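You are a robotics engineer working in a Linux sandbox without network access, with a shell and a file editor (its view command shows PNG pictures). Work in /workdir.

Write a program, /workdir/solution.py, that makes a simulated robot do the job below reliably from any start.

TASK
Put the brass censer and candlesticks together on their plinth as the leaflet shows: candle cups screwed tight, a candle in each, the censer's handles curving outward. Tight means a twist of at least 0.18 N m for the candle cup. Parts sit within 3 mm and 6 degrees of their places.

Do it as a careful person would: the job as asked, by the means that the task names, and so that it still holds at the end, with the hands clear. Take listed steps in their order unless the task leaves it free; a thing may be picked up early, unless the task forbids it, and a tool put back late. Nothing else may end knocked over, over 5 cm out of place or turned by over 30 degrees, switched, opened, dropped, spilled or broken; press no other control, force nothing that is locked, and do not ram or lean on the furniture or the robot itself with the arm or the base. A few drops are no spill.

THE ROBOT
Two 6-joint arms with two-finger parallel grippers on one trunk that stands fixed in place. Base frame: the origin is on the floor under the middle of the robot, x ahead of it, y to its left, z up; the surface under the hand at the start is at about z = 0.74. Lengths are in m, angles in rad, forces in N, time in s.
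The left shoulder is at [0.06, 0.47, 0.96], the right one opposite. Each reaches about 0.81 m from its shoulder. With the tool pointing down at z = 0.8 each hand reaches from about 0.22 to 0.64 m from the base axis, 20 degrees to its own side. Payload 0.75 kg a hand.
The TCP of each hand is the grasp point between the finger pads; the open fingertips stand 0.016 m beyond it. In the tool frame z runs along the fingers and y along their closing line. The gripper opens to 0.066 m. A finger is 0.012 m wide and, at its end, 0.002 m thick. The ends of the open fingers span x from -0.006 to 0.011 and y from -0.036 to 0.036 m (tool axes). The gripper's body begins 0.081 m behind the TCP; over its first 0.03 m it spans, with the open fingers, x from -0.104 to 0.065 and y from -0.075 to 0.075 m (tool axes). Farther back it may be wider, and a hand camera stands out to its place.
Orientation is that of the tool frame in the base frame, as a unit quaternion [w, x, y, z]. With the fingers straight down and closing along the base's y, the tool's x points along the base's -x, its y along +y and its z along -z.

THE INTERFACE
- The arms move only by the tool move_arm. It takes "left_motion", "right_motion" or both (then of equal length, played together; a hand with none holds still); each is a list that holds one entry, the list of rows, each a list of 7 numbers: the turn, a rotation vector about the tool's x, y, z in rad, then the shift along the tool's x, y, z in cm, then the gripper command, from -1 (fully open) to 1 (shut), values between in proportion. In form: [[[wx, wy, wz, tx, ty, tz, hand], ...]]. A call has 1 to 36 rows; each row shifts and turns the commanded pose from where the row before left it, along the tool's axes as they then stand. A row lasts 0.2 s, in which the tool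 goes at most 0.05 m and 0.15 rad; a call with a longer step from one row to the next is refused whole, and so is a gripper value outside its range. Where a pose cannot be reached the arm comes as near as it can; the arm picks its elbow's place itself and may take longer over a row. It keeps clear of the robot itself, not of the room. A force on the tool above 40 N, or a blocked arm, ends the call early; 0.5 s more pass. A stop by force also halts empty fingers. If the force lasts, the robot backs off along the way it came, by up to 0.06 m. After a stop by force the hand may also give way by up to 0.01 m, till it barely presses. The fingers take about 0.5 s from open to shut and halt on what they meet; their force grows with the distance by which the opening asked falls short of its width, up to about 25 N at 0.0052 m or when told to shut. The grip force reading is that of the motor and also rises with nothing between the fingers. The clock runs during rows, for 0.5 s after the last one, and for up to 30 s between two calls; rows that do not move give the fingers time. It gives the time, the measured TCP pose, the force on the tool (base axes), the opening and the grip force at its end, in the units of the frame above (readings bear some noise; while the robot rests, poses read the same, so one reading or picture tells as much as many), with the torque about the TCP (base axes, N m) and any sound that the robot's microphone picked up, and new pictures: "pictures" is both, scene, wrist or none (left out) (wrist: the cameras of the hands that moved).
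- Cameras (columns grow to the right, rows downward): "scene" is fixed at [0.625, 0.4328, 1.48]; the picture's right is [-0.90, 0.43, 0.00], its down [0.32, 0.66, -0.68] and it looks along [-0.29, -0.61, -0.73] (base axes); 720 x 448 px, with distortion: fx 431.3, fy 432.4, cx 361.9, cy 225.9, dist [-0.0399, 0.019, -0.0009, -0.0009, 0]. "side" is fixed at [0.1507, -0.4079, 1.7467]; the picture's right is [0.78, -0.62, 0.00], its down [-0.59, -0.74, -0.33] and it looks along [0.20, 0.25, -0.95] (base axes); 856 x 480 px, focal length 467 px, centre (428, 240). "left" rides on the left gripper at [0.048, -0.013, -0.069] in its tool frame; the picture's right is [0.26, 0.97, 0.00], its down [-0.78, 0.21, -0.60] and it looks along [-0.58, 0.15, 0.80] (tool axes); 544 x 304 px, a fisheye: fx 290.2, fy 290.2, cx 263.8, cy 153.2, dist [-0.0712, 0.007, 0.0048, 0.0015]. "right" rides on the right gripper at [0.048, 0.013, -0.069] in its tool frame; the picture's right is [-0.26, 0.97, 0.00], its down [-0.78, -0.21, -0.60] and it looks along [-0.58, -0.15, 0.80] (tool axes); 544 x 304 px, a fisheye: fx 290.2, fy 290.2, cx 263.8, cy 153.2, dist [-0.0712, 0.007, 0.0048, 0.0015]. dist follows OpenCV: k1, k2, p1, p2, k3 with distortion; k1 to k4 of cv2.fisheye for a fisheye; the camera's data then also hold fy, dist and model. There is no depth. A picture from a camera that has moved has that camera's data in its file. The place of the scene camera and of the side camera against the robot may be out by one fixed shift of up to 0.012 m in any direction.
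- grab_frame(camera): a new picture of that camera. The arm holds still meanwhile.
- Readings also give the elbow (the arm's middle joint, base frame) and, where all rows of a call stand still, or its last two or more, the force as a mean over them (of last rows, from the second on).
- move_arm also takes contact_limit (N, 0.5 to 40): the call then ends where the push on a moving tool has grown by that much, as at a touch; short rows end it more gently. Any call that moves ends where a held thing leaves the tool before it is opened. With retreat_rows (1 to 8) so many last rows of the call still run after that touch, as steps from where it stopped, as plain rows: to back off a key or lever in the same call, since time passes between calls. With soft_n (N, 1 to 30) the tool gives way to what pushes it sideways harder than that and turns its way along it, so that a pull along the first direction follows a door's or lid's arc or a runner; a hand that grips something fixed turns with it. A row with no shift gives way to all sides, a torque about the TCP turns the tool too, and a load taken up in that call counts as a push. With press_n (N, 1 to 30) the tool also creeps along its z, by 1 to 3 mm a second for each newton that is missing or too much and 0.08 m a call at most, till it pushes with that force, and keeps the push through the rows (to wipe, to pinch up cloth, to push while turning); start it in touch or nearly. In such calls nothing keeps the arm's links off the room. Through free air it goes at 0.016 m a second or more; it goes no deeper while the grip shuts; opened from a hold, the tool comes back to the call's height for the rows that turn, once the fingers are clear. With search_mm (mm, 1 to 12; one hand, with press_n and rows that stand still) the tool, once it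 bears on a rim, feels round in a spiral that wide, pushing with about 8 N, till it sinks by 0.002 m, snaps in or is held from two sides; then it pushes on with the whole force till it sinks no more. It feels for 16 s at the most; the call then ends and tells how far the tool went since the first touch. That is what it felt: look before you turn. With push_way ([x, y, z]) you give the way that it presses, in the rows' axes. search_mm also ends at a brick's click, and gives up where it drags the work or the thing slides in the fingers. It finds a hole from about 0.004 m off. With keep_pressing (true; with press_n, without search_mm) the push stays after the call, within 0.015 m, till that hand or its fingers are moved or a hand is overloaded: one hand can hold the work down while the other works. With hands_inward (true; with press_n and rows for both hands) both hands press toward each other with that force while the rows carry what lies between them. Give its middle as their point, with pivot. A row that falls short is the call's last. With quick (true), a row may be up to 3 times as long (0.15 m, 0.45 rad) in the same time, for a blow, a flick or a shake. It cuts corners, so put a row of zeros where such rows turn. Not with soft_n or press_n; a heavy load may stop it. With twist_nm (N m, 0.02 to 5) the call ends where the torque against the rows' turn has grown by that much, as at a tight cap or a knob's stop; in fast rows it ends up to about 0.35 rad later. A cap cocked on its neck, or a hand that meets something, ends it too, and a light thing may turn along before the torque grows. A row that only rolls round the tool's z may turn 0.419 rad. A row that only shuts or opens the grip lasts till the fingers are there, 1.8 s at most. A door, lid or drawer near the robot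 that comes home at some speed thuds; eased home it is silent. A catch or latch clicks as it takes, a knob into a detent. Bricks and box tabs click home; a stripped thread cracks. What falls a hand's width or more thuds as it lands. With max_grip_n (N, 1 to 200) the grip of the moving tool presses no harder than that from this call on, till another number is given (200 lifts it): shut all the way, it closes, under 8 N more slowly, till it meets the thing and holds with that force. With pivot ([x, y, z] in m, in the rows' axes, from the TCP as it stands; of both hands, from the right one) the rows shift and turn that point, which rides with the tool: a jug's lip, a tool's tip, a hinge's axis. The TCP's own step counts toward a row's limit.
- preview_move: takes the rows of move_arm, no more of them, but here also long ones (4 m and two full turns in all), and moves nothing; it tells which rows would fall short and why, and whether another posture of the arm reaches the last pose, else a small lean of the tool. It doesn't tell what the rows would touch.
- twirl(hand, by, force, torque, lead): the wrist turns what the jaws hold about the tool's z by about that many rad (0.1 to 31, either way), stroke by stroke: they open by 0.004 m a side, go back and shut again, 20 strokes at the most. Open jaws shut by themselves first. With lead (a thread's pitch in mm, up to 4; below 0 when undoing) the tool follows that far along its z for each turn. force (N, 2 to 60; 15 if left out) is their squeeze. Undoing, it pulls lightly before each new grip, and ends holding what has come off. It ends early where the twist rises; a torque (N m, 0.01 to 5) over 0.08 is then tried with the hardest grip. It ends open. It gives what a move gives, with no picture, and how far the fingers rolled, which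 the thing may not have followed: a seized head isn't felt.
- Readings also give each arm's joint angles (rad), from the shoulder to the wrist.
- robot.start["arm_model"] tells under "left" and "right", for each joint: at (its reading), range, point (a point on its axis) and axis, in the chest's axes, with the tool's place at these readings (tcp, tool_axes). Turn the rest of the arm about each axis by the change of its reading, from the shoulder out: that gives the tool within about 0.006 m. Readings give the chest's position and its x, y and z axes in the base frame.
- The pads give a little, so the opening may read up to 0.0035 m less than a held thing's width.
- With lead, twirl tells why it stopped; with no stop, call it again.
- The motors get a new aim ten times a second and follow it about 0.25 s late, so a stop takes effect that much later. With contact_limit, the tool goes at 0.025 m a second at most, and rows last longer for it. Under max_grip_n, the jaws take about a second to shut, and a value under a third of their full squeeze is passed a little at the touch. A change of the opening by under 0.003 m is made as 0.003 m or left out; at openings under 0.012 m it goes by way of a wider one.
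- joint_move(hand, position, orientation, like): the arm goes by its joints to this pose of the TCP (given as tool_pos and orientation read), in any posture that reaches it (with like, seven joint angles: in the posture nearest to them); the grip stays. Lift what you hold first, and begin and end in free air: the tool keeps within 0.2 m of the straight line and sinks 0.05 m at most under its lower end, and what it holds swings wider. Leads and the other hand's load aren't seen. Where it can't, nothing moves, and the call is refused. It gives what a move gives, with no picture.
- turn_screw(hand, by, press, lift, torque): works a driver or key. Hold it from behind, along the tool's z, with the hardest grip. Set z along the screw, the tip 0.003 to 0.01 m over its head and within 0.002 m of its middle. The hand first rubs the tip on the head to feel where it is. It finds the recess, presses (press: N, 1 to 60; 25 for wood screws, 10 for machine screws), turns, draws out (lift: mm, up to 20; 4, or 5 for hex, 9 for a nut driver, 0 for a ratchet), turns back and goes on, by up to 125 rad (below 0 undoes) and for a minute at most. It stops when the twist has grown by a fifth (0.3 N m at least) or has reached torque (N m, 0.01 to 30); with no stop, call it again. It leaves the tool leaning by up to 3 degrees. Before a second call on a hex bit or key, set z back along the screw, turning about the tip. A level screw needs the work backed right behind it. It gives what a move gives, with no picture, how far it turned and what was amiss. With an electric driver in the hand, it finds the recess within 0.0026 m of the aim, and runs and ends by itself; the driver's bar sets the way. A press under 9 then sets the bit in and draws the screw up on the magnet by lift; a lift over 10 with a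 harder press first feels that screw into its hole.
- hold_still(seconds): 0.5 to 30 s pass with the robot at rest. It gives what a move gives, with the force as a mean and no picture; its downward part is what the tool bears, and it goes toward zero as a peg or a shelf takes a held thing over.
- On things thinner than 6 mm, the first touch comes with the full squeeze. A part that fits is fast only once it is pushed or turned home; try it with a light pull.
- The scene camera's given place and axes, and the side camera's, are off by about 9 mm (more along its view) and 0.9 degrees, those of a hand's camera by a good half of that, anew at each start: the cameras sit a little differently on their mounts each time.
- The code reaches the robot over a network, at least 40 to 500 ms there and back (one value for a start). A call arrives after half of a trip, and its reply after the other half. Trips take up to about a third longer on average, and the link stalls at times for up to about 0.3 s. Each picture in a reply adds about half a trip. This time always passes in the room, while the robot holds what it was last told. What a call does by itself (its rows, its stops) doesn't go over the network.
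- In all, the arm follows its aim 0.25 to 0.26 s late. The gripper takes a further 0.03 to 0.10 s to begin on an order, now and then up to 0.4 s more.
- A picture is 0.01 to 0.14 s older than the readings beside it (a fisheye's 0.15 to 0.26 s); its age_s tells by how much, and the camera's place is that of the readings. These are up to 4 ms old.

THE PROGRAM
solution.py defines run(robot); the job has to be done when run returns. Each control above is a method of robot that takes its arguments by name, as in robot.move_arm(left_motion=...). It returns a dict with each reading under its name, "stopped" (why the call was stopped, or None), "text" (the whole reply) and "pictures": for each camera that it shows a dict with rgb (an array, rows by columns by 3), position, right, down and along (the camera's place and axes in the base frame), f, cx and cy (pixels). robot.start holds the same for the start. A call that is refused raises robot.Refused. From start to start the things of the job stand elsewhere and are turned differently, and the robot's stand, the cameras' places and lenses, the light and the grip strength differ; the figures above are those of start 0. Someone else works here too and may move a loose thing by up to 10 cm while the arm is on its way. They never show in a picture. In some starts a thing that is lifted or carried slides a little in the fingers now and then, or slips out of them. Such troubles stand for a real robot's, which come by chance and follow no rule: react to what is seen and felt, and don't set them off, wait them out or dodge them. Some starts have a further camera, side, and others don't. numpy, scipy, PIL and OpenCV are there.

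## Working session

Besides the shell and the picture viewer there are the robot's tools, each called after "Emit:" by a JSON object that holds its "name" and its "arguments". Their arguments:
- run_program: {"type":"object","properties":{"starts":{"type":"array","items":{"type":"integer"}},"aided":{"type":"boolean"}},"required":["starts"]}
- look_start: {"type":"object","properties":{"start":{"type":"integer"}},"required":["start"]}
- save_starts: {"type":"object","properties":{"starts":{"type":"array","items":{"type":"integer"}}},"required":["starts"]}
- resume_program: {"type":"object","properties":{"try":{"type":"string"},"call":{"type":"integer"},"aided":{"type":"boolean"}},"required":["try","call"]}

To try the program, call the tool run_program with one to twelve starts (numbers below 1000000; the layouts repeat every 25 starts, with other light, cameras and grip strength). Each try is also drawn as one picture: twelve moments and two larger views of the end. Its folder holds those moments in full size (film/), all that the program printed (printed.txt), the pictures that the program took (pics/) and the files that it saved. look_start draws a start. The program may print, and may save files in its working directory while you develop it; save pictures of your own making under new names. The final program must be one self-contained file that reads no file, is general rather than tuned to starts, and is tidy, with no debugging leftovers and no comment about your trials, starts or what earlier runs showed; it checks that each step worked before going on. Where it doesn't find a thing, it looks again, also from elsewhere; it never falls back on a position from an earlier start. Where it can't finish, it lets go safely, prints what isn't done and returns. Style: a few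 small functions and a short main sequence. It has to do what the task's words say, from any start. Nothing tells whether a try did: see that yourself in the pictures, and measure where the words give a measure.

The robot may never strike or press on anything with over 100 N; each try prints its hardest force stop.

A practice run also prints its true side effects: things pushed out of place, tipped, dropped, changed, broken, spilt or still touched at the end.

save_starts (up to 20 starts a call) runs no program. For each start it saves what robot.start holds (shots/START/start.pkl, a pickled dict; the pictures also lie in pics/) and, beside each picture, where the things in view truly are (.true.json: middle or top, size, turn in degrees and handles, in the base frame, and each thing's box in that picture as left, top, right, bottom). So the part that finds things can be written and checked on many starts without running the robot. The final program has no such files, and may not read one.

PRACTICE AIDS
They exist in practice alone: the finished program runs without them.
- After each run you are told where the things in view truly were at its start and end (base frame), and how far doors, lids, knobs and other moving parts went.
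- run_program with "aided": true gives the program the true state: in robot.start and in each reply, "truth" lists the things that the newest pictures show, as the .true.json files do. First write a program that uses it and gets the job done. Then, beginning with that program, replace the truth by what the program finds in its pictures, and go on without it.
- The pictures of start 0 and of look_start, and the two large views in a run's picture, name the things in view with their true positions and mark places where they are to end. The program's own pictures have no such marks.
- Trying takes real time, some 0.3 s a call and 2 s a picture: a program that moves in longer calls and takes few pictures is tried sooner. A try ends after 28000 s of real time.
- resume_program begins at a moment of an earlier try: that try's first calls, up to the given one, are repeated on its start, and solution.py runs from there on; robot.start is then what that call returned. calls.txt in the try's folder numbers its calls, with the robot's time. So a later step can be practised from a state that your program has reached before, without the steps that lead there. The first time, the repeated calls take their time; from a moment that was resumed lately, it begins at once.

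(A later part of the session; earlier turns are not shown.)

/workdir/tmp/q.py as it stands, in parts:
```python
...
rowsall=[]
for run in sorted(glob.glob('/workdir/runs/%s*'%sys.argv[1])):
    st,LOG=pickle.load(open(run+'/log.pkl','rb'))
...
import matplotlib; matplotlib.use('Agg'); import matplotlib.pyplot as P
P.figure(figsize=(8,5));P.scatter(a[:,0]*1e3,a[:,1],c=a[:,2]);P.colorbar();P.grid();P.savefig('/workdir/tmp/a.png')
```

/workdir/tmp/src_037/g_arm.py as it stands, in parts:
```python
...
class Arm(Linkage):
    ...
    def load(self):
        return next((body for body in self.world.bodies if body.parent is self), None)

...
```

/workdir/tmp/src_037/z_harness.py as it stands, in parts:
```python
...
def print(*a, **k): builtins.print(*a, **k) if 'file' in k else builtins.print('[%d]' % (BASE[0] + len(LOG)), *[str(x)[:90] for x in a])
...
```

Emit:
{"name": "run_program", "arguments": {"starts": [200,201,202,203,204,205,206,207,208,209,210,211]}}

```text
start 200: the program ran to its end; ended at 2753 s after 1542 calls; force stops 0; side effects: none; picture: runs/037_start200/film.png
truly, at the start (base frame, m): rosewood plinth middle [0.454, -0.192, 0.753], turned -100.0 degrees; candlestick foot middle [0.321, 0.184, 0.796], turned -92.0 degrees; candlestick stem middle [0.497, 0.201, 0.772], turned -92.0 degrees; drip pan middle [0.404, 0.18, 0.75], turned -92.0 degrees; red candle middle [0.543, 0.15, 0.777], turned -92.0 degrees; candlestick foot middle [0.317, 0.074, 0.796], turned -92.0 degrees; candlestick stem middle [0.491, 0.042, 0.772], turned -92.0 degrees; drip pan middle [0.4, 0.071, 0.75], turned -92.0 degrees; red candle middle [0.541, 0.09, 0.777], turned -92.0 degrees; censer pedestal middle [0.325, -0.451, 0.767], turned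 -93.0 degrees; censer bowl middle [0.39, -0.549, 0.769], turned -93.0 degrees; censer handle middle [0.415, -0.449, 0.776], turned -93.0 degrees; censer handle middle [0.475, -0.452, 0.776], turned -93.0 degrees; censer lid middle [0.474, -0.543, 0.765], turned -48.0 degrees; lotus bud finial middle [0.319, -0.612, 0.76], turned 78.0 degrees; candle cup middle [0.48, 0.147, 0.758], turned -92.0 degrees
truly, at the end (base frame, m): rosewood plinth middle [0.455, -0.191, 0.753], turned -100.0 degrees; candlestick foot middle [0.436, -0.301, 0.812], turned 169.0 degrees; candlestick stem middle [0.436, -0.301, 0.815], turned -119.0 degrees; drip pan middle [0.436, -0.301, 0.849], turned -109.0 degrees; red candle middle [0.436, -0.301, 0.898], turned -160.0 degrees; candlestick foot middle [0.475, -0.08, 0.812], turned -100.0 degrees; candlestick stem middle [0.474, -0.08, 0.815], turned 160.0 degrees; drip pan middle [0.475, -0.08, 0.849], turned -144.0 degrees; red candle middle [0.474, -0.08, 0.898], turned 19.0 degrees; censer pedestal middle [0.455, -0.191, 0.783], turned -100.0 degrees; censer bowl middle [0.454, -0.191, 0.819], turned -100.0 degrees; censer handle middle [0.462, -0.144, 0.844], turned 80.0 degrees; censer handle middle [0.446, -0.238, 0.844], turned -100.0 degrees; censer lid middle [0.453, -0.191, 0.859], turned 3.0 degrees; lotus bud finial middle [0.453, -0.192, 0.885], turned 144.0 degrees; candle cup middle [0.436, -0.301, 0.867], turned 148.0 degrees
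the stem has left the fingers
the drip pan has left the fingers

start 201: the program ran to its end; ended at 3110 s after 1356 calls; force stops 0; side effects: none; picture: runs/037_start201/film.png
truly, at the start (base frame, m): rosewood plinth middle [0.427, -0.261, 0.753], turned 134.0 degrees; candlestick foot middle [0.275, 0.115, 0.796], turned -90.0 degrees; candlestick stem middle [0.45, 0.14, 0.772], turned -90.0 degrees; drip pan middle [0.358, 0.115, 0.75], turned -90.0 degrees; red candle middle [0.498, 0.09, 0.777], turned -90.0 degrees; candlestick foot middle [0.275, 0.005, 0.796], turned -90.0 degrees; candlestick stem middle [0.45, -0.02, 0.772], turned -90.0 degrees; drip pan middle [0.358, 0.005, 0.75], turned -90.0 degrees; red candle middle [0.498, 0.03, 0.777], turned -90.0 degrees; censer pedestal middle [0.279, -0.505, 0.767], turned -90.0 degrees; censer bowl middle [0.349, -0.6, 0.769], turned -90.0 degrees; censer handle middle [0.369, -0.498, 0.776], turned -90.0 degrees; censer handle middle [0.429, -0.498, 0.776], turned -90.0 degrees; censer lid middle [0.471, -0.627, 0.765], turned -147.0 degrees; lotus bud finial middle [0.292, -0.597, 0.76], turned 73.0 degrees; candle cup middle [0.435, 0.085, 0.758], turned -90.0 degrees
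truly, at the end (base frame, m): rosewood plinth middle [0.428, -0.26, 0.753], turned 134.0 degrees; candlestick foot middle [0.505, -0.341, 0.812], turned -138.0 degrees; candlestick stem middle [0.506, -0.342, 0.815], turned -55.0 degrees; drip pan middle [0.505, -0.342, 0.849], turned -170.0 degrees; red candle middle [0.505, -0.341, 0.898], turned -167.0 degrees; candlestick foot middle [0.351, -0.179, 0.812], turned -47.0 degrees; candlestick stem middle [0.351, -0.179, 0.815], turned 5.0 degrees; drip pan middle [0.351, -0.179, 0.849], turned -49.0 degrees; red candle middle [0.351, -0.18, 0.898], turned -136.0 degrees; censer pedestal middle [0.428, -0.26, 0.783], turned -46.0 degrees; censer bowl middle [0.427, -0.26, 0.819], turned -48.0 degrees; censer handle middle [0.396, -0.224, 0.844], turned 132.0 degrees; censer handle middle [0.459, -0.296, 0.844], turned -48.0 degrees; censer lid middle [0.427, -0.261, 0.859], turned -93.0 degrees; lotus bud finial middle [0.426, -0.261, 0.885], turned 145.0 degrees; candle cup middle [0.505, -0.341, 0.867], turned 146.0 degrees
the right arm was stopped in row 19 (right hand): the held thing left the tool; the commanded pose is now the measured one

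start 202: the program ran to its end; ended at 3059 s after 1548 calls; force stops 0; side effects: none; picture: runs/037_start202/film.png
truly, at the start (base frame, m): rosewood plinth middle [0.437, -0.199, 0.753], turned -98.0 degrees; candlestick foot middle [0.325, 0.165, 0.796], turned -90.0 degrees; candlestick stem middle [0.5, 0.19, 0.772], turned -90.0 degrees; drip pan middle [0.408, 0.165, 0.75], turned -90.0 degrees; red candle middle [0.548, 0.14, 0.777], turned -90.0 degrees; candlestick foot middle [0.325, 0.055, 0.796], turned -90.0 degrees; candlestick stem middle [0.5, 0.03, 0.772], turned -90.0 degrees; drip pan middle [0.408, 0.055, 0.75], turned -90.0 degrees; red candle middle [0.548, 0.08, 0.777], turned -90.0 degrees; censer pedestal middle [0.346, -0.469, 0.767], turned -77.0 degrees; censer bowl middle [0.391, -0.556, 0.769], turned -85.0 degrees; censer handle middle [0.402, -0.454, 0.776], turned -85.0 degrees; censer handle middle [0.462, -0.449, 0.776], turned -85.0 degrees; censer lid middle [0.493, -0.561, 0.765], turned 90.0 degrees; lotus bud finial middle [0.296, -0.526, 0.76], turned -36.0 degrees; candle cup middle [0.485, 0.135, 0.758], turned -90.0 degrees
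truly, at the end (base frame, m): rosewood plinth middle [0.438, -0.198, 0.753], turned -98.0 degrees; candlestick foot middle [0.423, -0.309, 0.812], turned 81.0 degrees; candlestick stem middle [0.422, -0.309, 0.815], turned -119.0 degrees; drip pan middle [0.422, -0.309, 0.849], turned -132.0 degrees; red candle middle [0.423, -0.309, 0.898], turned -37.0 degrees; candlestick foot middle [0.453, -0.088, 0.812], turned -8.0 degrees; candlestick stem middle [0.453, -0.088, 0.815], turned 135.0 degrees; drip pan middle [0.453, -0.088, 0.849], turned -82.0 degrees; red candle middle [0.453, -0.087, 0.898], turned -95.0 degrees; censer pedestal middle [0.438, -0.198, 0.783], turned -98.0 degrees; censer bowl middle [0.438, -0.198, 0.819], turned -97.0 degrees; censer handle middle [0.444, -0.151, 0.844], turned 83.0 degrees; censer handle middle [0.432, -0.245, 0.844], turned -97.0 degrees; censer lid middle [0.437, -0.198, 0.859], turned 159.0 degrees; lotus bud finial middle [0.437, -0.199, 0.885], turned -18.0 degrees; candle cup middle [0.423, -0.309, 0.867], turned 149.0 degrees
the right arm was stopped in row 7 (right hand): the held thing left the tool; the commanded pose is now the measured one
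the candle cup is not where it was
the right arm was stopped in row 8 (right hand): the held thing left the tool; the commanded pose is now the measured one

start 203: the program ran to its end; ended at 3125 s after 1479 calls; force stops 0; side effects: none; picture: runs/037_start203/film.png
truly, at the start (base frame, m): rosewood plinth middle [0.425, -0.189, 0.753], turned -79.0 degrees; candlestick foot middle [0.375, 0.165, 0.796], turned -90.0 degrees; candlestick stem middle [0.55, 0.19, 0.772], turned -90.0 degrees; drip pan middle [0.458, 0.165, 0.75], turned -90.0 degrees; red candle middle [0.598, 0.14, 0.777], turned -90.0 degrees; candlestick foot middle [0.375, 0.055, 0.796], turned -90.0 degrees; candlestick stem middle [0.55, 0.03, 0.772], turned -90.0 degrees; drip pan middle [0.458, 0.055, 0.75], turned -90.0 degrees; red candle middle [0.598, 0.08, 0.777], turned -90.0 degrees; censer pedestal middle [0.364, -0.465, 0.767], turned -74.0 degrees; censer bowl middle [0.358, -0.62, 0.769], turned -74.0 degrees; censer handle middle [0.439, -0.458, 0.776], turned -86.0 degrees; censer handle middle [0.499, -0.453, 0.776], turned -86.0 degrees; censer lid middle [0.503, -0.525, 0.765], turned 10.0 degrees; lotus bud finial middle [0.485, -0.62, 0.76], turned 96.0 degrees; candle cup middle [0.535, 0.135, 0.758], turned -90.0 degrees
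truly, at the end (base frame, m): rosewood plinth middle [0.426, -0.189, 0.753], turned -79.0 degrees; candlestick foot middle [0.448, -0.299, 0.812], turned -170.0 degrees; candlestick stem middle [0.448, -0.299, 0.815], turned -47.0 degrees; drip pan middle [0.447, -0.299, 0.849], turned -114.0 degrees; red candle middle [0.448, -0.298, 0.898], turned -162.0 degrees; candlestick foot middle [0.404, -0.079, 0.812], turned -79.0 degrees; candlestick stem middle [0.404, -0.079, 0.815], turned 120.0 degrees; drip pan middle [0.404, -0.079, 0.849], turned -124.0 degrees; red candle middle [0.404, -0.079, 0.898], turned -81.0 degrees; censer pedestal middle [0.425, -0.19, 0.783], turned -79.0 degrees; censer bowl middle [0.425, -0.19, 0.819], turned -79.0 degrees; censer handle middle [0.416, -0.143, 0.844], turned 101.0 degrees; censer handle middle [0.434, -0.236, 0.844], turned -79.0 degrees; censer lid middle [0.424, -0.19, 0.859], turned 51.0 degrees; lotus bud finial middle [0.424, -0.19, 0.885], turned 137.0 degrees; candle cup middle [0.448, -0.299, 0.867], turned -151.0 degrees
the drip pan is not where it was

start 204: the program ran to its end; ended at 2687 s after 1487 calls; force stops 0; side effects: none; picture: runs/037_start204/film.png
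truly, at the start (base frame, m): rosewood plinth middle [0.458, -0.183, 0.753], turned -28.0 degrees; candlestick foot middle [0.325, 0.165, 0.796], turned -90.0 degrees; candlestick stem middle [0.5, 0.19, 0.772], turned -90.0 degrees; drip pan middle [0.408, 0.165, 0.75], turned -90.0 degrees; red candle middle [0.548, 0.14, 0.777], turned -90.0 degrees; candlestick foot middle [0.325, 0.055, 0.796], turned -90.0 degrees; candlestick stem middle [0.5, 0.03, 0.772], turned -90.0 degrees; drip pan middle [0.408, 0.055, 0.75], turned -90.0 degrees; red candle middle [0.548, 0.08, 0.777], turned -90.0 degrees; censer pedestal middle [0.322, -0.459, 0.767], turned -93.0 degrees; censer bowl middle [0.387, -0.558, 0.769], turned -93.0 degrees; censer handle middle [0.412, -0.457, 0.776], turned -93.0 degrees; censer handle middle [0.472, -0.46, 0.776], turned -93.0 degrees; censer lid middle [0.512, -0.597, 0.765], turned 31.0 degrees; lotus bud finial middle [0.324, -0.616, 0.76], turned 75.0 degrees; candle cup middle [0.485, 0.135, 0.758], turned -90.0 degrees
truly, at the end (base frame, m): rosewood plinth middle [0.459, -0.182, 0.753], turned -29.0 degrees; candlestick foot middle [0.557, -0.236, 0.812], turned -119.0 degrees; candlestick stem middle [0.557, -0.235, 0.815], turned 97.0 degrees; drip pan middle [0.558, -0.235, 0.849], turned -134.0 degrees; red candle middle [0.557, -0.236, 0.898], turned 152.0 degrees; candlestick foot middle [0.361, -0.129, 0.812], turned -119.0 degrees; candlestick stem middle [0.361, -0.128, 0.815], turned -112.0 degrees; drip pan middle [0.361, -0.128, 0.849], turned 168.0 degrees; red candle middle [0.361, -0.129, 0.898], turned -133.0 degrees; censer pedestal middle [0.459, -0.183, 0.783], turned -29.0 degrees; censer bowl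 middle [0.459, -0.183, 0.819], turned -30.0 degrees; censer handle middle [0.417, -0.159, 0.844], turned 150.0 degrees; censer handle middle [0.5, -0.207, 0.844], turned -30.0 degrees; censer lid middle [0.458, -0.183, 0.859], turned 76.0 degrees; lotus bud finial middle [0.458, -0.183, 0.885], turned -178.0 degrees; candle cup middle [0.557, -0.236, 0.867], turned 150.0 degrees
the pedestal does not sit in its place

start 205: the program ran to its end; ended at 2676 s after 1483 calls; force stops 0; side effects: none; picture: runs/037_start205/film.png
truly, at the start (base frame, m): rosewood plinth middle [0.404, -0.206, 0.753], turned -57.0 degrees; candlestick foot middle [0.275, 0.165, 0.796], turned -90.0 degrees; candlestick stem middle [0.45, 0.19, 0.772], turned -90.0 degrees; drip pan middle [0.358, 0.165, 0.75], turned -90.0 degrees; red candle middle [0.498, 0.14, 0.777], turned -90.0 degrees; candlestick foot middle [0.275, 0.055, 0.796], turned -90.0 degrees; candlestick stem middle [0.45, 0.03, 0.772], turned -90.0 degrees; drip pan middle [0.358, 0.055, 0.75], turned -90.0 degrees; red candle middle [0.498, 0.08, 0.777], turned -90.0 degrees; censer pedestal middle [0.28, -0.455, 0.767], turned -90.0 degrees; censer bowl middle [0.35, -0.55, 0.769], turned -90.0 degrees; censer handle middle [0.37, -0.448, 0.776], turned -90.0 degrees; censer handle middle [0.43, -0.448, 0.776], turned -90.0 degrees; censer lid middle [0.456, -0.598, 0.765], turned 119.0 degrees; lotus bud finial middle [0.272, -0.609, 0.76], turned 63.0 degrees; candle cup middle [0.435, 0.135, 0.758], turned -90.0 degrees
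truly, at the end (base frame, m): rosewood plinth middle [0.403, -0.207, 0.753], turned -57.0 degrees; candlestick foot middle [0.464, -0.301, 0.812], turned -148.0 degrees; candlestick stem middle [0.464, -0.301, 0.815], turned 99.0 degrees; drip pan middle [0.464, -0.301, 0.849], turned 165.0 degrees; red candle middle [0.465, -0.301, 0.898], turned -163.0 degrees; candlestick foot middle [0.342, -0.113, 0.812], turned -58.0 degrees; candlestick stem middle [0.342, -0.113, 0.815], turned -4.0 degrees; drip pan middle [0.342, -0.113, 0.849], turned -104.0 degrees; red candle middle [0.342, -0.113, 0.898], turned 123.0 degrees; censer pedestal middle [0.403, -0.207, 0.783], turned -57.0 degrees; censer bowl middle [0.403, -0.207, 0.819], turned -58.0 degrees; censer handle middle [0.377, -0.166, 0.844], turned 122.0 degrees; censer handle middle [0.429, -0.247, 0.844], turned -58.0 degrees; censer lid middle [0.403, -0.208, 0.859], turned 178.0 degrees; lotus bud finial middle [0.402, -0.208, 0.885], turned 109.0 degrees; candle cup middle [0.464, -0.301, 0.867], turned -166.0 degrees

start 206: the program ran to its end; ended at 2922 s after 1475 calls; force stops 0; side effects: none; picture: runs/037_start206/film.png
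truly, at the start (base frame, m): rosewood plinth middle [0.377, -0.181, 0.753], turned 77.0 degrees; candlestick foot middle [0.32, 0.183, 0.796], turned -91.0 degrees; candlestick stem middle [0.496, 0.205, 0.772], turned -91.0 degrees; drip pan middle [0.403, 0.182, 0.75], turned -91.0 degrees; red candle middle [0.543, 0.155, 0.777], turned -91.0 degrees; candlestick foot middle [0.319, 0.073, 0.796], turned -91.0 degrees; candlestick stem middle [0.494, 0.046, 0.772], turned -91.0 degrees; drip pan middle [0.402, 0.072, 0.75], turned -91.0 degrees; red candle middle [0.542, 0.095, 0.777], turned -91.0 degrees; censer pedestal middle [0.323, -0.501, 0.767], turned -112.0 degrees; censer bowl middle [0.4, -0.55, 0.769], turned -90.0 degrees; censer handle middle [0.42, -0.448, 0.776], turned -90.0 degrees; censer handle middle [0.48, -0.448, 0.776], turned -90.0 degrees; censer lid middle [0.484, -0.55, 0.765], turned 135.0 degrees; lotus bud finial middle [0.52, -0.45, 0.76], turned 155.0 degrees; candle cup middle [0.48, 0.15, 0.758], turned -91.0 degrees
truly, at the end (base frame, m): rosewood plinth middle [0.378, -0.18, 0.753], turned 77.0 degrees; candlestick foot middle [0.352, -0.289, 0.812], turned 166.0 degrees; candlestick stem middle [0.352, -0.289, 0.815], turned -143.0 degrees; drip pan middle [0.352, -0.289, 0.849], turned -79.0 degrees; red candle middle [0.352, -0.289, 0.898], turned -160.0 degrees; candlestick foot middle [0.404, -0.071, 0.812], turned -104.0 degrees; candlestick stem middle [0.404, -0.071, 0.815], turned 104.0 degrees; drip pan middle [0.404, -0.071, 0.849], turned -136.0 degrees; red candle middle [0.404, -0.072, 0.898], turned -124.0 degrees; censer pedestal middle [0.378, -0.181, 0.783], turned -103.0 degrees; censer bowl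 middle [0.378, -0.18, 0.819], turned -103.0 degrees; censer handle middle [0.389, -0.134, 0.844], turned 77.0 degrees; censer handle middle [0.367, -0.227, 0.844], turned -103.0 degrees; censer lid middle [0.378, -0.181, 0.859], turned -160.0 degrees; lotus bud finial middle [0.377, -0.181, 0.885], turned -146.0 degrees; candle cup middle [0.352, -0.289, 0.867], turned 120.0 degrees

start 207: the program ran to its end; ended at 2988 s after 1427 calls; force stops 0; side effects: none; picture: runs/037_start207/film.png
truly, at the start (base frame, m): rosewood plinth middle [0.437, -0.264, 0.753], turned 83.0 degrees; candlestick foot middle [0.275, 0.115, 0.796], turned -90.0 degrees; candlestick stem middle [0.45, 0.14, 0.772], turned -90.0 degrees; drip pan middle [0.358, 0.115, 0.75], turned -90.0 degrees; red candle middle [0.498, 0.09, 0.777], turned -90.0 degrees; candlestick foot middle [0.275, 0.005, 0.796], turned -90.0 degrees; candlestick stem middle [0.45, -0.02, 0.772], turned -90.0 degrees; drip pan middle [0.358, 0.005, 0.75], turned -90.0 degrees; red candle middle [0.498, 0.03, 0.777], turned -90.0 degrees; censer pedestal middle [0.28, -0.505, 0.767], turned -90.0 degrees; censer bowl middle [0.391, -0.652, 0.769], turned 2.0 degrees; censer handle middle [0.37, -0.498, 0.776], turned -90.0 degrees; censer handle middle [0.43, -0.498, 0.776], turned -90.0 degrees; censer lid middle [0.466, -0.564, 0.765], turned -134.0 degrees; lotus bud finial middle [0.294, -0.601, 0.76], turned -178.0 degrees; candle cup middle [0.435, 0.085, 0.758], turned -90.0 degrees
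truly, at the end (base frame, m): rosewood plinth middle [0.438, -0.264, 0.753], turned 83.0 degrees; candlestick foot middle [0.425, -0.375, 0.812], turned 173.0 degrees; candlestick stem middle [0.425, -0.375, 0.815], turned -59.0 degrees; drip pan middle [0.425, -0.376, 0.849], turned -126.0 degrees; red candle middle [0.424, -0.375, 0.898], turned -65.0 degrees; candlestick foot middle [0.451, -0.152, 0.812], turned -97.0 degrees; candlestick stem middle [0.451, -0.152, 0.815], turned 180.0 degrees; drip pan middle [0.451, -0.153, 0.849], turned -97.0 degrees; red candle middle [0.45, -0.152, 0.898], turned -126.0 degrees; censer pedestal middle [0.437, -0.264, 0.783], turned -97.0 degrees; censer bowl middle [0.437, -0.264, 0.819], turned 83.0 degrees; censer handle middle [0.431, -0.312, 0.844], turned -97.0 degrees; censer handle middle [0.443, -0.217, 0.844], turned 83.0 degrees; censer lid middle [0.436, -0.265, 0.859], turned -98.0 degrees; lotus bud finial middle [0.436, -0.264, 0.885], turned -125.0 degrees; candle cup middle [0.425, -0.375, 0.867], turned 169.0 degrees
the lid has left the fingers
the candlestick foot has left the fingers
the drip pan has left the fingers

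start 208: the program ran to its end; ended at 2037 s after 998 calls; force stops 0; side effects: none; picture: runs/037_start208/film.png
truly, at the start (base frame, m): rosewood plinth middle [0.417, -0.262, 0.753], turned -45.0 degrees; candlestick foot middle [0.275, 0.115, 0.796], turned -90.0 degrees; candlestick stem middle [0.45, 0.14, 0.772], turned -90.0 degrees; drip pan middle [0.358, 0.115, 0.75], turned -90.0 degrees; red candle middle [0.498, 0.09, 0.777], turned -90.0 degrees; candlestick foot middle [0.275, 0.005, 0.796], turned -90.0 degrees; candlestick stem middle [0.45, -0.02, 0.772], turned -90.0 degrees; drip pan middle [0.358, 0.005, 0.75], turned -90.0 degrees; red candle middle [0.498, 0.03, 0.777], turned -90.0 degrees; censer pedestal middle [0.28, -0.505, 0.767], turned -90.0 degrees; censer bowl middle [0.337, -0.63, 0.769], turned 88.0 degrees; censer handle middle [0.37, -0.498, 0.776], turned -90.0 degrees; censer handle middle [0.43, -0.498, 0.776], turned -90.0 degrees; censer lid middle [0.441, -0.631, 0.765], turned 93.0 degrees; lotus bud finial middle [0.253, -0.652, 0.76], turned -80.0 degrees; candle cup middle [0.435, 0.085, 0.758], turned -90.0 degrees
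truly, at the end (base frame, m): rosewood plinth middle [0.417, -0.262, 0.753], turned -45.0 degrees; candlestick foot middle [0.275, 0.115, 0.796], turned -90.0 degrees; candlestick stem middle [0.45, 0.14, 0.772], turned -90.0 degrees; drip pan middle [0.358, 0.115, 0.75], turned -90.0 degrees; red candle middle [0.498, 0.09, 0.777], turned -90.0 degrees; candlestick foot middle [0.275, 0.005, 0.796], turned -90.0 degrees; candlestick stem middle [0.45, -0.02, 0.772], turned -90.0 degrees; drip pan middle [0.358, 0.005, 0.75], turned -90.0 degrees; red candle middle [0.498, 0.03, 0.777], turned -90.0 degrees; censer pedestal middle [0.417, -0.262, 0.783], turned -45.0 degrees; censer bowl middle [0.314, -0.594, 0.769], turned -53.0 degrees; censer handle middle [0.318, -0.596, 0.801], turned 133.0 degrees; censer handle middle [0.427, -0.488, 0.776], turned -90.0 degrees; censer lid middle [0.436, -0.621, 0.765], turned 93.0 degrees; lotus bud finial middle [0.248, -0.64, 0.76], turned -81.0 degrees; candle cup middle [0.435, 0.085, 0.758], turned -90.0 degrees
the handle has left the fingers
the handle does not go in
the handle has not stayed where it was put
cannot find the handle
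the bowl is not where it was
the bowl is not where it was
the bowl is not where it was
the bowl is not where it was
the handle has not stayed where it was put
Not done: handle, lid, finial, candlestick foot, stem, drip pan, candle cup, candle

start 209: the program ran to its end; ended at 2902 s after 1547 calls; force stops 0; side effects: none; picture: runs/037_start209/film.png
truly, at the start (base frame, m): rosewood plinth middle [0.419, -0.194, 0.753], turned -132.0 degrees; candlestick foot middle [0.317, 0.171, 0.796], turned -89.0 degrees; candlestick stem middle [0.492, 0.198, 0.772], turned -89.0 degrees; drip pan middle [0.4, 0.172, 0.75], turned -89.0 degrees; red candle middle [0.541, 0.149, 0.777], turned -89.0 degrees; candlestick foot middle [0.319, 0.061, 0.796], turned -89.0 degrees; candlestick stem middle [0.494, 0.039, 0.772], turned -89.0 degrees; drip pan middle [0.402, 0.062, 0.75], turned -89.0 degrees; red candle middle [0.541, 0.089, 0.777], turned -89.0 degrees; censer pedestal middle [0.341, -0.453, 0.767], turned -85.0 degrees; censer bowl middle [0.385, -0.552, 0.769], turned -89.0 degrees; censer handle middle [0.403, -0.45, 0.776], turned -89.0 degrees; censer handle middle [0.463, -0.449, 0.776], turned -89.0 degrees; censer lid middle [0.466, -0.568, 0.765], turned -139.0 degrees; lotus bud finial middle [0.317, -0.619, 0.76], turned -54.0 degrees; candle cup middle [0.478, 0.143, 0.758], turned -89.0 degrees
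truly, at the end (base frame, m): rosewood plinth middle [0.42, -0.193, 0.753], turned -132.0 degrees; candlestick foot middle [0.344, -0.276, 0.812], turned 47.0 degrees; candlestick stem middle [0.344, -0.277, 0.815], turned -79.0 degrees; drip pan middle [0.344, -0.277, 0.849], turned -154.0 degrees; red candle middle [0.344, -0.276, 0.898], turned -177.0 degrees; candlestick foot middle [0.495, -0.11, 0.812], turned -133.0 degrees; candlestick stem middle [0.495, -0.109, 0.815], turned 98.0 degrees; drip pan middle [0.495, -0.109, 0.849], turned -88.0 degrees; red candle middle [0.495, -0.109, 0.898], turned -27.0 degrees; censer pedestal middle [0.419, -0.193, 0.783], turned -132.0 degrees; censer bowl middle [0.419, -0.193, 0.819], turned 48.0 degrees; censer handle middle [0.387, -0.229, 0.844], turned -132.0 degrees; censer handle middle [0.45, -0.158, 0.844], turned 48.0 degrees; censer lid middle [0.418, -0.194, 0.859], turned -99.0 degrees; lotus bud finial middle [0.418, -0.194, 0.885], turned -9.0 degrees; candle cup middle [0.344, -0.276, 0.867], turned 164.0 degrees
the lid has left the fingers
the drip pan has left the fingers

start 210: the program ran to its end; ended at 3997 s after 1816 calls; force stops 0; side effects: none; picture: runs/037_start210/film.png
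truly, at the start (base frame, m): rosewood plinth middle [0.52, -0.242, 0.753], turned 4.0 degrees; candlestick foot middle [0.375, 0.165, 0.796], turned -90.0 degrees; candlestick stem middle [0.55, 0.19, 0.772], turned -90.0 degrees; drip pan middle [0.458, 0.165, 0.75], turned -90.0 degrees; red candle middle [0.598, 0.14, 0.777], turned -90.0 degrees; candlestick foot middle [0.375, 0.055, 0.796], turned -90.0 degrees; candlestick stem middle [0.55, 0.03, 0.772], turned -90.0 degrees; drip pan middle [0.458, 0.055, 0.75], turned -90.0 degrees; red candle middle [0.598, 0.08, 0.777], turned -90.0 degrees; censer pedestal middle [0.368, -0.474, 0.767], turned -86.0 degrees; censer bowl middle [0.372, -0.621, 0.769], turned 77.0 degrees; censer handle middle [0.457, -0.461, 0.776], turned -86.0 degrees; censer handle middle [0.517, -0.457, 0.776], turned -86.0 degrees; censer lid middle [0.532, -0.598, 0.765], turned 2.0 degrees; lotus bud finial middle [0.517, -0.504, 0.76], turned -139.0 degrees; candle cup middle [0.535, 0.135, 0.758], turned -90.0 degrees
truly, at the end (base frame, m): rosewood plinth middle [0.521, -0.241, 0.753], turned 3.0 degrees; candlestick foot middle [0.633, -0.234, 0.812], turned -87.0 degrees; candlestick stem middle [0.633, -0.234, 0.815], turned 84.0 degrees; drip pan middle [0.633, -0.234, 0.849], turned -164.0 degrees; red candle middle [0.634, -0.233, 0.898], turned -146.0 degrees; candlestick foot middle [0.41, -0.247, 0.812], turned 3.0 degrees; candlestick stem middle [0.41, -0.247, 0.815], turned -170.0 degrees; drip pan middle [0.409, -0.247, 0.849], turned -134.0 degrees; red candle middle [0.41, -0.248, 0.898], turned -131.0 degrees; censer pedestal middle [0.521, -0.241, 0.783], turned 3.0 degrees; censer bowl middle [0.521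, -0.242, 0.819], turned -176.0 degrees; censer handle middle [0.474, -0.245, 0.844], turned -176.0 degrees; censer handle middle [0.569, -0.239, 0.844], turned 4.0 degrees; censer lid middle [0.521, -0.242, 0.859], turned 36.0 degrees; lotus bud finial middle [0.52, -0.243, 0.885], turned -46.0 degrees; candle cup middle [0.633, -0.234, 0.867], turned 139.0 degrees

start 211: the program ran to its end; ended at 2730 s after 1350 calls; force stops 0; side effects: none; picture: runs/037_start211/film.png
truly, at the start (base frame, m): rosewood plinth middle [0.347, -0.254, 0.753], turned 84.0 degrees; candlestick foot middle [0.275, 0.115, 0.796], turned -90.0 degrees; candlestick stem middle [0.45, 0.14, 0.772], turned -90.0 degrees; drip pan middle [0.358, 0.115, 0.75], turned -90.0 degrees; red candle middle [0.498, 0.09, 0.777], turned -90.0 degrees; candlestick foot middle [0.275, 0.005, 0.796], turned -90.0 degrees; candlestick stem middle [0.45, -0.02, 0.772], turned -90.0 degrees; drip pan middle [0.358, 0.005, 0.75], turned -90.0 degrees; red candle middle [0.498, 0.03, 0.777], turned -90.0 degrees; censer pedestal middle [0.272, -0.515, 0.767], turned -91.0 degrees; censer bowl middle [0.34, -0.611, 0.769], turned -91.0 degrees; censer handle middle [0.362, -0.51, 0.776], turned -91.0 degrees; censer handle middle [0.422, -0.511, 0.776], turned -91.0 degrees; censer lid middle [0.466, -0.593, 0.765], turned -53.0 degrees; lotus bud finial middle [0.277, -0.615, 0.76], turned -82.0 degrees; candle cup middle [0.435, 0.085, 0.758], turned -90.0 degrees
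truly, at the end (base frame, m): rosewood plinth middle [0.347, -0.254, 0.753], turned 84.0 degrees; candlestick foot middle [0.334, -0.365, 0.812], turned 173.0 degrees; candlestick stem middle [0.334, -0.365, 0.815], turned -84.0 degrees; drip pan middle [0.334, -0.365, 0.849], turned -112.0 degrees; red candle middle [0.334, -0.366, 0.898], turned -171.0 degrees; candlestick foot middle [0.36, -0.143, 0.812], turned -97.0 degrees; candlestick stem middle [0.36, -0.143, 0.815], turned 128.0 degrees; drip pan middle [0.36, -0.143, 0.849], turned -94.0 degrees; red candle middle [0.36, -0.143, 0.898], turned -95.0 degrees; censer pedestal middle [0.347, -0.254, 0.783], turned -96.0 degrees; censer bowl middle [0.346, -0.255, 0.819], turned -97.0 degrees; censer handle middle [0.352, -0.207, 0.844], turned 83.0 degrees; censer handle middle [0.34, -0.302, 0.844], turned -97.0 degrees; censer lid middle [0.345, -0.255, 0.859], turned -1.0 degrees; lotus bud finial middle [0.345, -0.255, 0.885], turned 0.0 degrees; candle cup middle [0.334, -0.365, 0.867], turned 169.0 degrees
```

```bash
cd /workdir; ls runs/037_start208 runs/037_start208/film; ls runs/037_start208/pics | wc -l; ls runs/037_start208/pics | head -5; head -5 runs/037_start208/calls.txt; grep -n -i "stop\|left the" runs/037_start208/calls.txt | head -20
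```

```text
runs/037_start208:
calls.txt
film
film.png
pics
printed.txt
solution.py

runs/037_start208/film:
00_0s.png
01_61s.png
02_123s.png
03_216s.png
04_314s.png
05_493s.png
06_696s.png
07_1004s.png
08_1179s.png
09_1459s.png
10_1722s.png
11_2037s.png
502
000_left.json
000_left.png
000_right.json
000_right.png
000_scene.json
1 0.9 s joint_move
2 3.5 s move_arm
3 7.5 s move_arm
4 8.5 s joint_move
5 10.4 s move_arm
```

View /workdir/runs/037_start208/film.png

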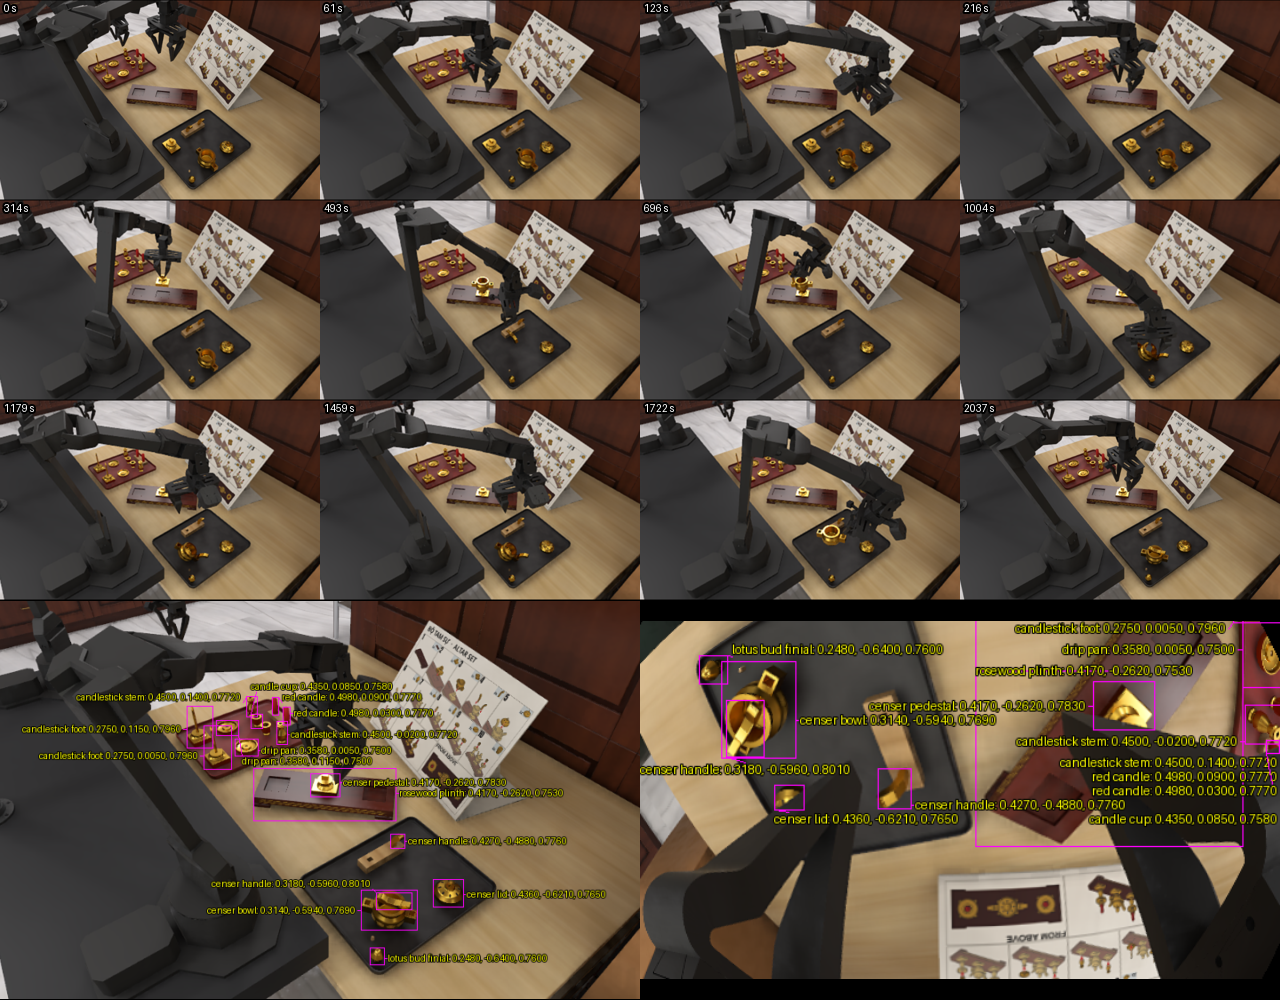

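```bash
cd /workdir; cat > tmp/pm.py <<'E'
"""pm.py RUN t0 t1 [count]: montage of the program's own pictures between two robot times"""
import sys,glob,json,cv2,numpy as np
run=sorted(glob.glob('/workdir/runs/%s*'%sys.argv[1]))[0]
fs=sorted(glob.glob(run+'/pics/*_right.png')+glob.glob(run+'/pics/*_left.png'),key=lambda f:int(f.split('/')[-1].split('_')[0]))
a,b=int(sys.argv[2]),int(sys.argv[3]);n=int(sys.argv[4]) if len(sys.argv)>4 else 20
fs=[f for f in fs if a<=int(f.split('/')[-1].split('_')[0])<=b]
fs=[fs[i] for i in sorted(set(np.linspace(0,len(fs)-1,n).astype(int)))]
cols=int(sys.argv[5]) if len(sys.argv)>5 else 5
ims=[]
for f in fs:
    im=cv2.resize(cv2.imread(f),(1600//cols,int(1600//cols*304/544)),interpolation=cv2.INTER_AREA);cv2.putText(im,f.split('/')[-1][:-4],(3,14),0,.5,(0,255,255),1);ims.append(im)
while len(ims)%cols: ims.append(ims[0]*0)
cv2.imwrite('/workdir/tmp/a.png',np.vstack([np.hstack(ims[i:i+cols]) for i in range(0,len(ims),cols)]))
E
cat runs/037_start208/pics/050_right.json | head -c 600; echo; python tmp/pm.py 037_start208 52 135 30
```

```text
cat: runs/037_start208/pics/050_right.json: No such file or directory
```

View /workdir/tmp/a.png

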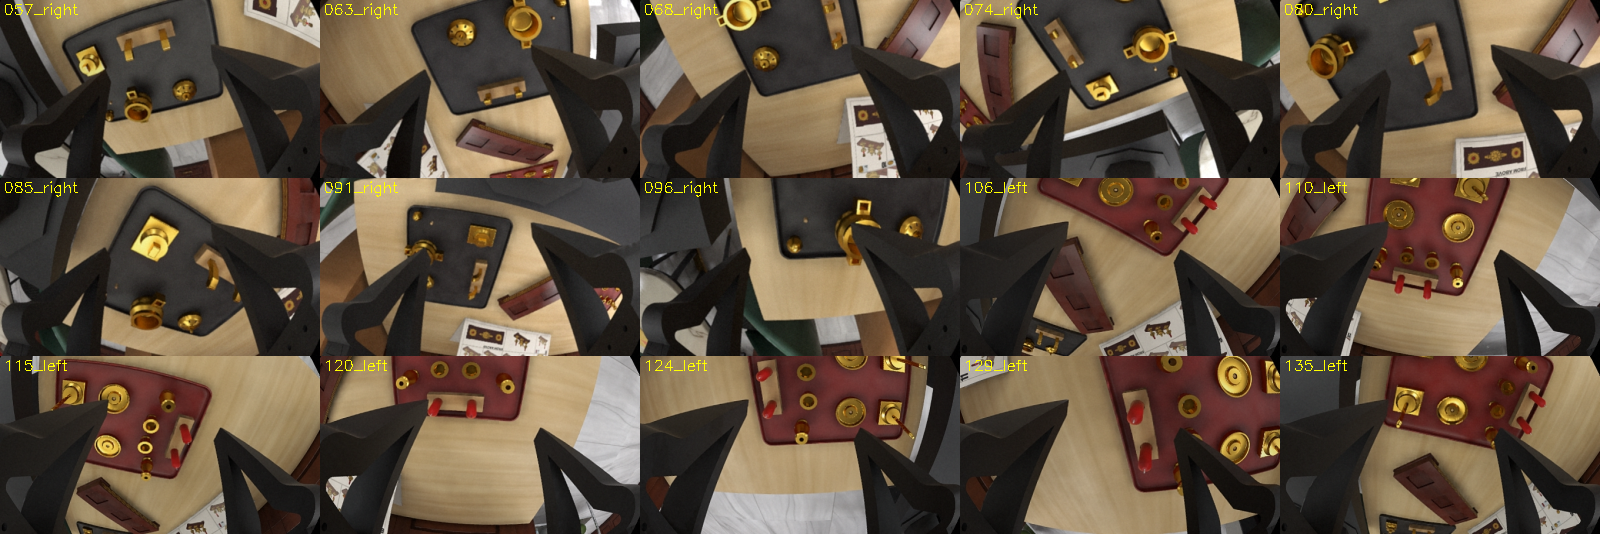

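```bash
cd /workdir; awk '$2>450 && !a{print;a=1} $2>600 && !b{print;b=1} $2>700 && !c{print;c=1} $2>900 && !d{print;d=1} $2>1050 && !e{print;e=1}' runs/037_start208/calls.txt; python tmp/pm.py 037_start208 235 560 35
```

```text
227 450.4 s move_arm
304 600.5 s move_arm
367 701.5 s move_arm
483 900.2 s move_arm
550 1051.2 s move_arm
```

View /workdir/tmp/a.png

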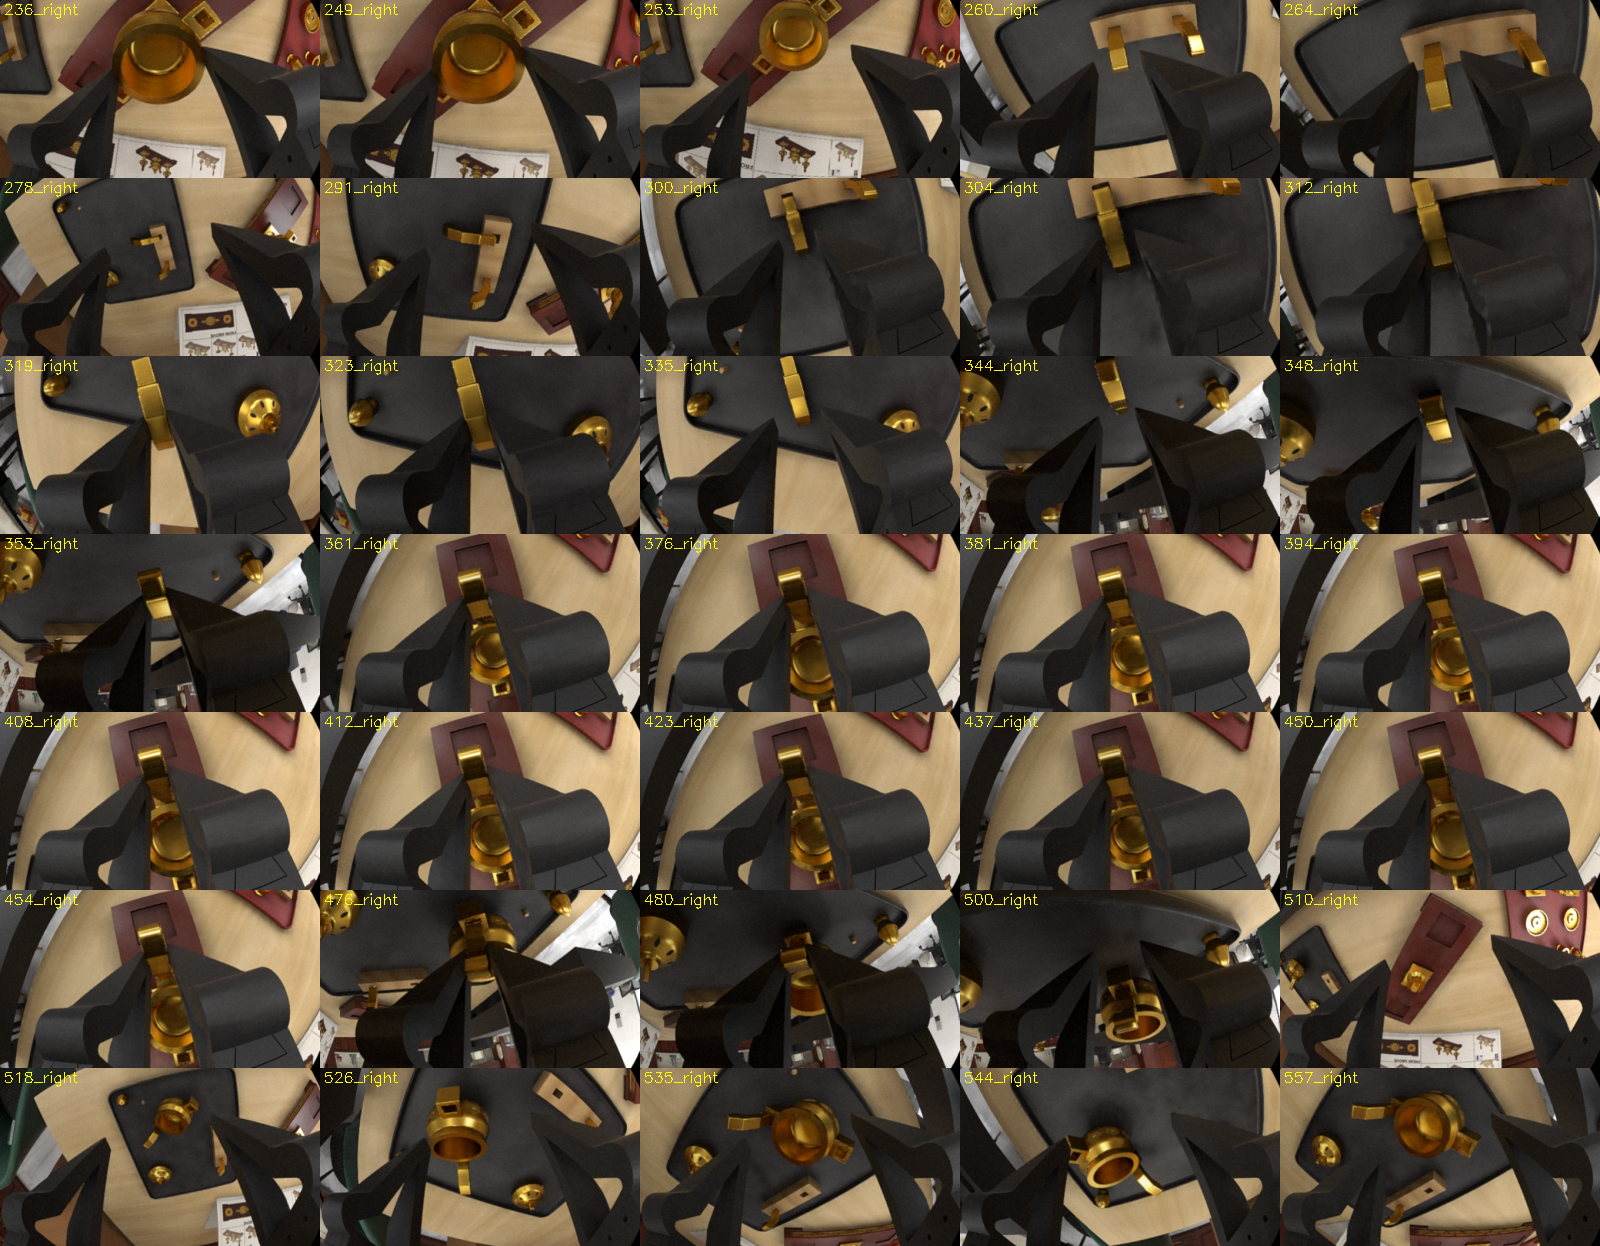

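```bash
cd /workdir; python - <<'E'
import glob,json,numpy as np
for f in sorted(glob.glob('runs/037_start208/pics/*_right.json')):
    n=int(f.split('/')[-1].split('_')[0])
    if 348<=n<=480:
        d=json.load(open(f));print(n,(np.array(d['position'])*1e3).round(1),np.round(d['along'],3))
E
python tmp/pm.py 037_start208 353 400 12 3
```

```text
348 [ 370.1 -712.6  797.7] [-0.272  0.888 -0.37 ]
351 [ 370.5 -712.3  797.9] [-0.273  0.888 -0.37 ]
353 [ 369.8 -711.5  832.2] [-0.278  0.889 -0.364]
359 [ 413.2 -237.  1003.5] [-0.076 -0.09  -0.993]
361 [ 403.4 -228.9  988.2] [-0.085 -0.072 -0.994]
363 [ 405.1 -231.5  978.3] [-0.089 -0.057 -0.994]
365 [ 405.  -231.4  970.9] [-0.095 -0.051 -0.994]
376 [ 401.2 -229.6  960.6] [-0.093 -0.036 -0.995]
378 [ 406.  -233.7  979.7] [-0.107 -0.038 -0.994]
381 [ 407.  -235.1  971.7] [-0.106 -0.024 -0.994]
392 [ 406.4 -233.4  961.4] [-0.115 -0.008 -0.993]
394 [ 408.3 -237.1  978.9] [-0.123 -0.006 -0.992]
396 [ 409.  -236.9  973.9] [-0.126 -0.008 -0.992]
408 [ 407.4 -236.4  961. ] [-0.122  0.009 -0.992]
410 [ 409.5 -237.3  978.2] [-0.122 -0.005 -0.992]
412 [ 410.2 -237.4  972.4] [-0.126  0.001 -0.992]
421 [ 408.  -236.9  961.3] [-0.124  0.019 -0.992]
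423 [ 409.1 -238.3  980.6] [-0.127  0.012 -0.992]
425 [ 407.6 -237.8  973.3] [-0.121 -0.001 -0.993]
435 [ 405.8 -235.5  961.1] [-0.12   0.012 -0.993]
437 [ 409.9 -237.2  980.2] [-0.126  0.004 -0.992]
439 [ 409.8 -237.5  971.8] [-0.135  0.006 -0.991]
450 [ 409.2 -238.6  961.9] [-0.124  0.016 -0.992]
452 [ 410.  -237.9  978.5] [-0.131  0.008 -0.991]
454 [ 408.4 -236.6  971.9] [-0.126  0.004 -0.992]
470 [ 407.  -234.9  946.1] [-0.132  0.001 -0.991]
476 [ 374.  -704.9  847. ] [-0.328  0.88  -0.343]
478 [ 379.8 -716.2  826. ] [-0.331  0.88  -0.34 ]
480 [ 380.4 -717.5  824. ] [-0.327  0.878 -0.349]
```

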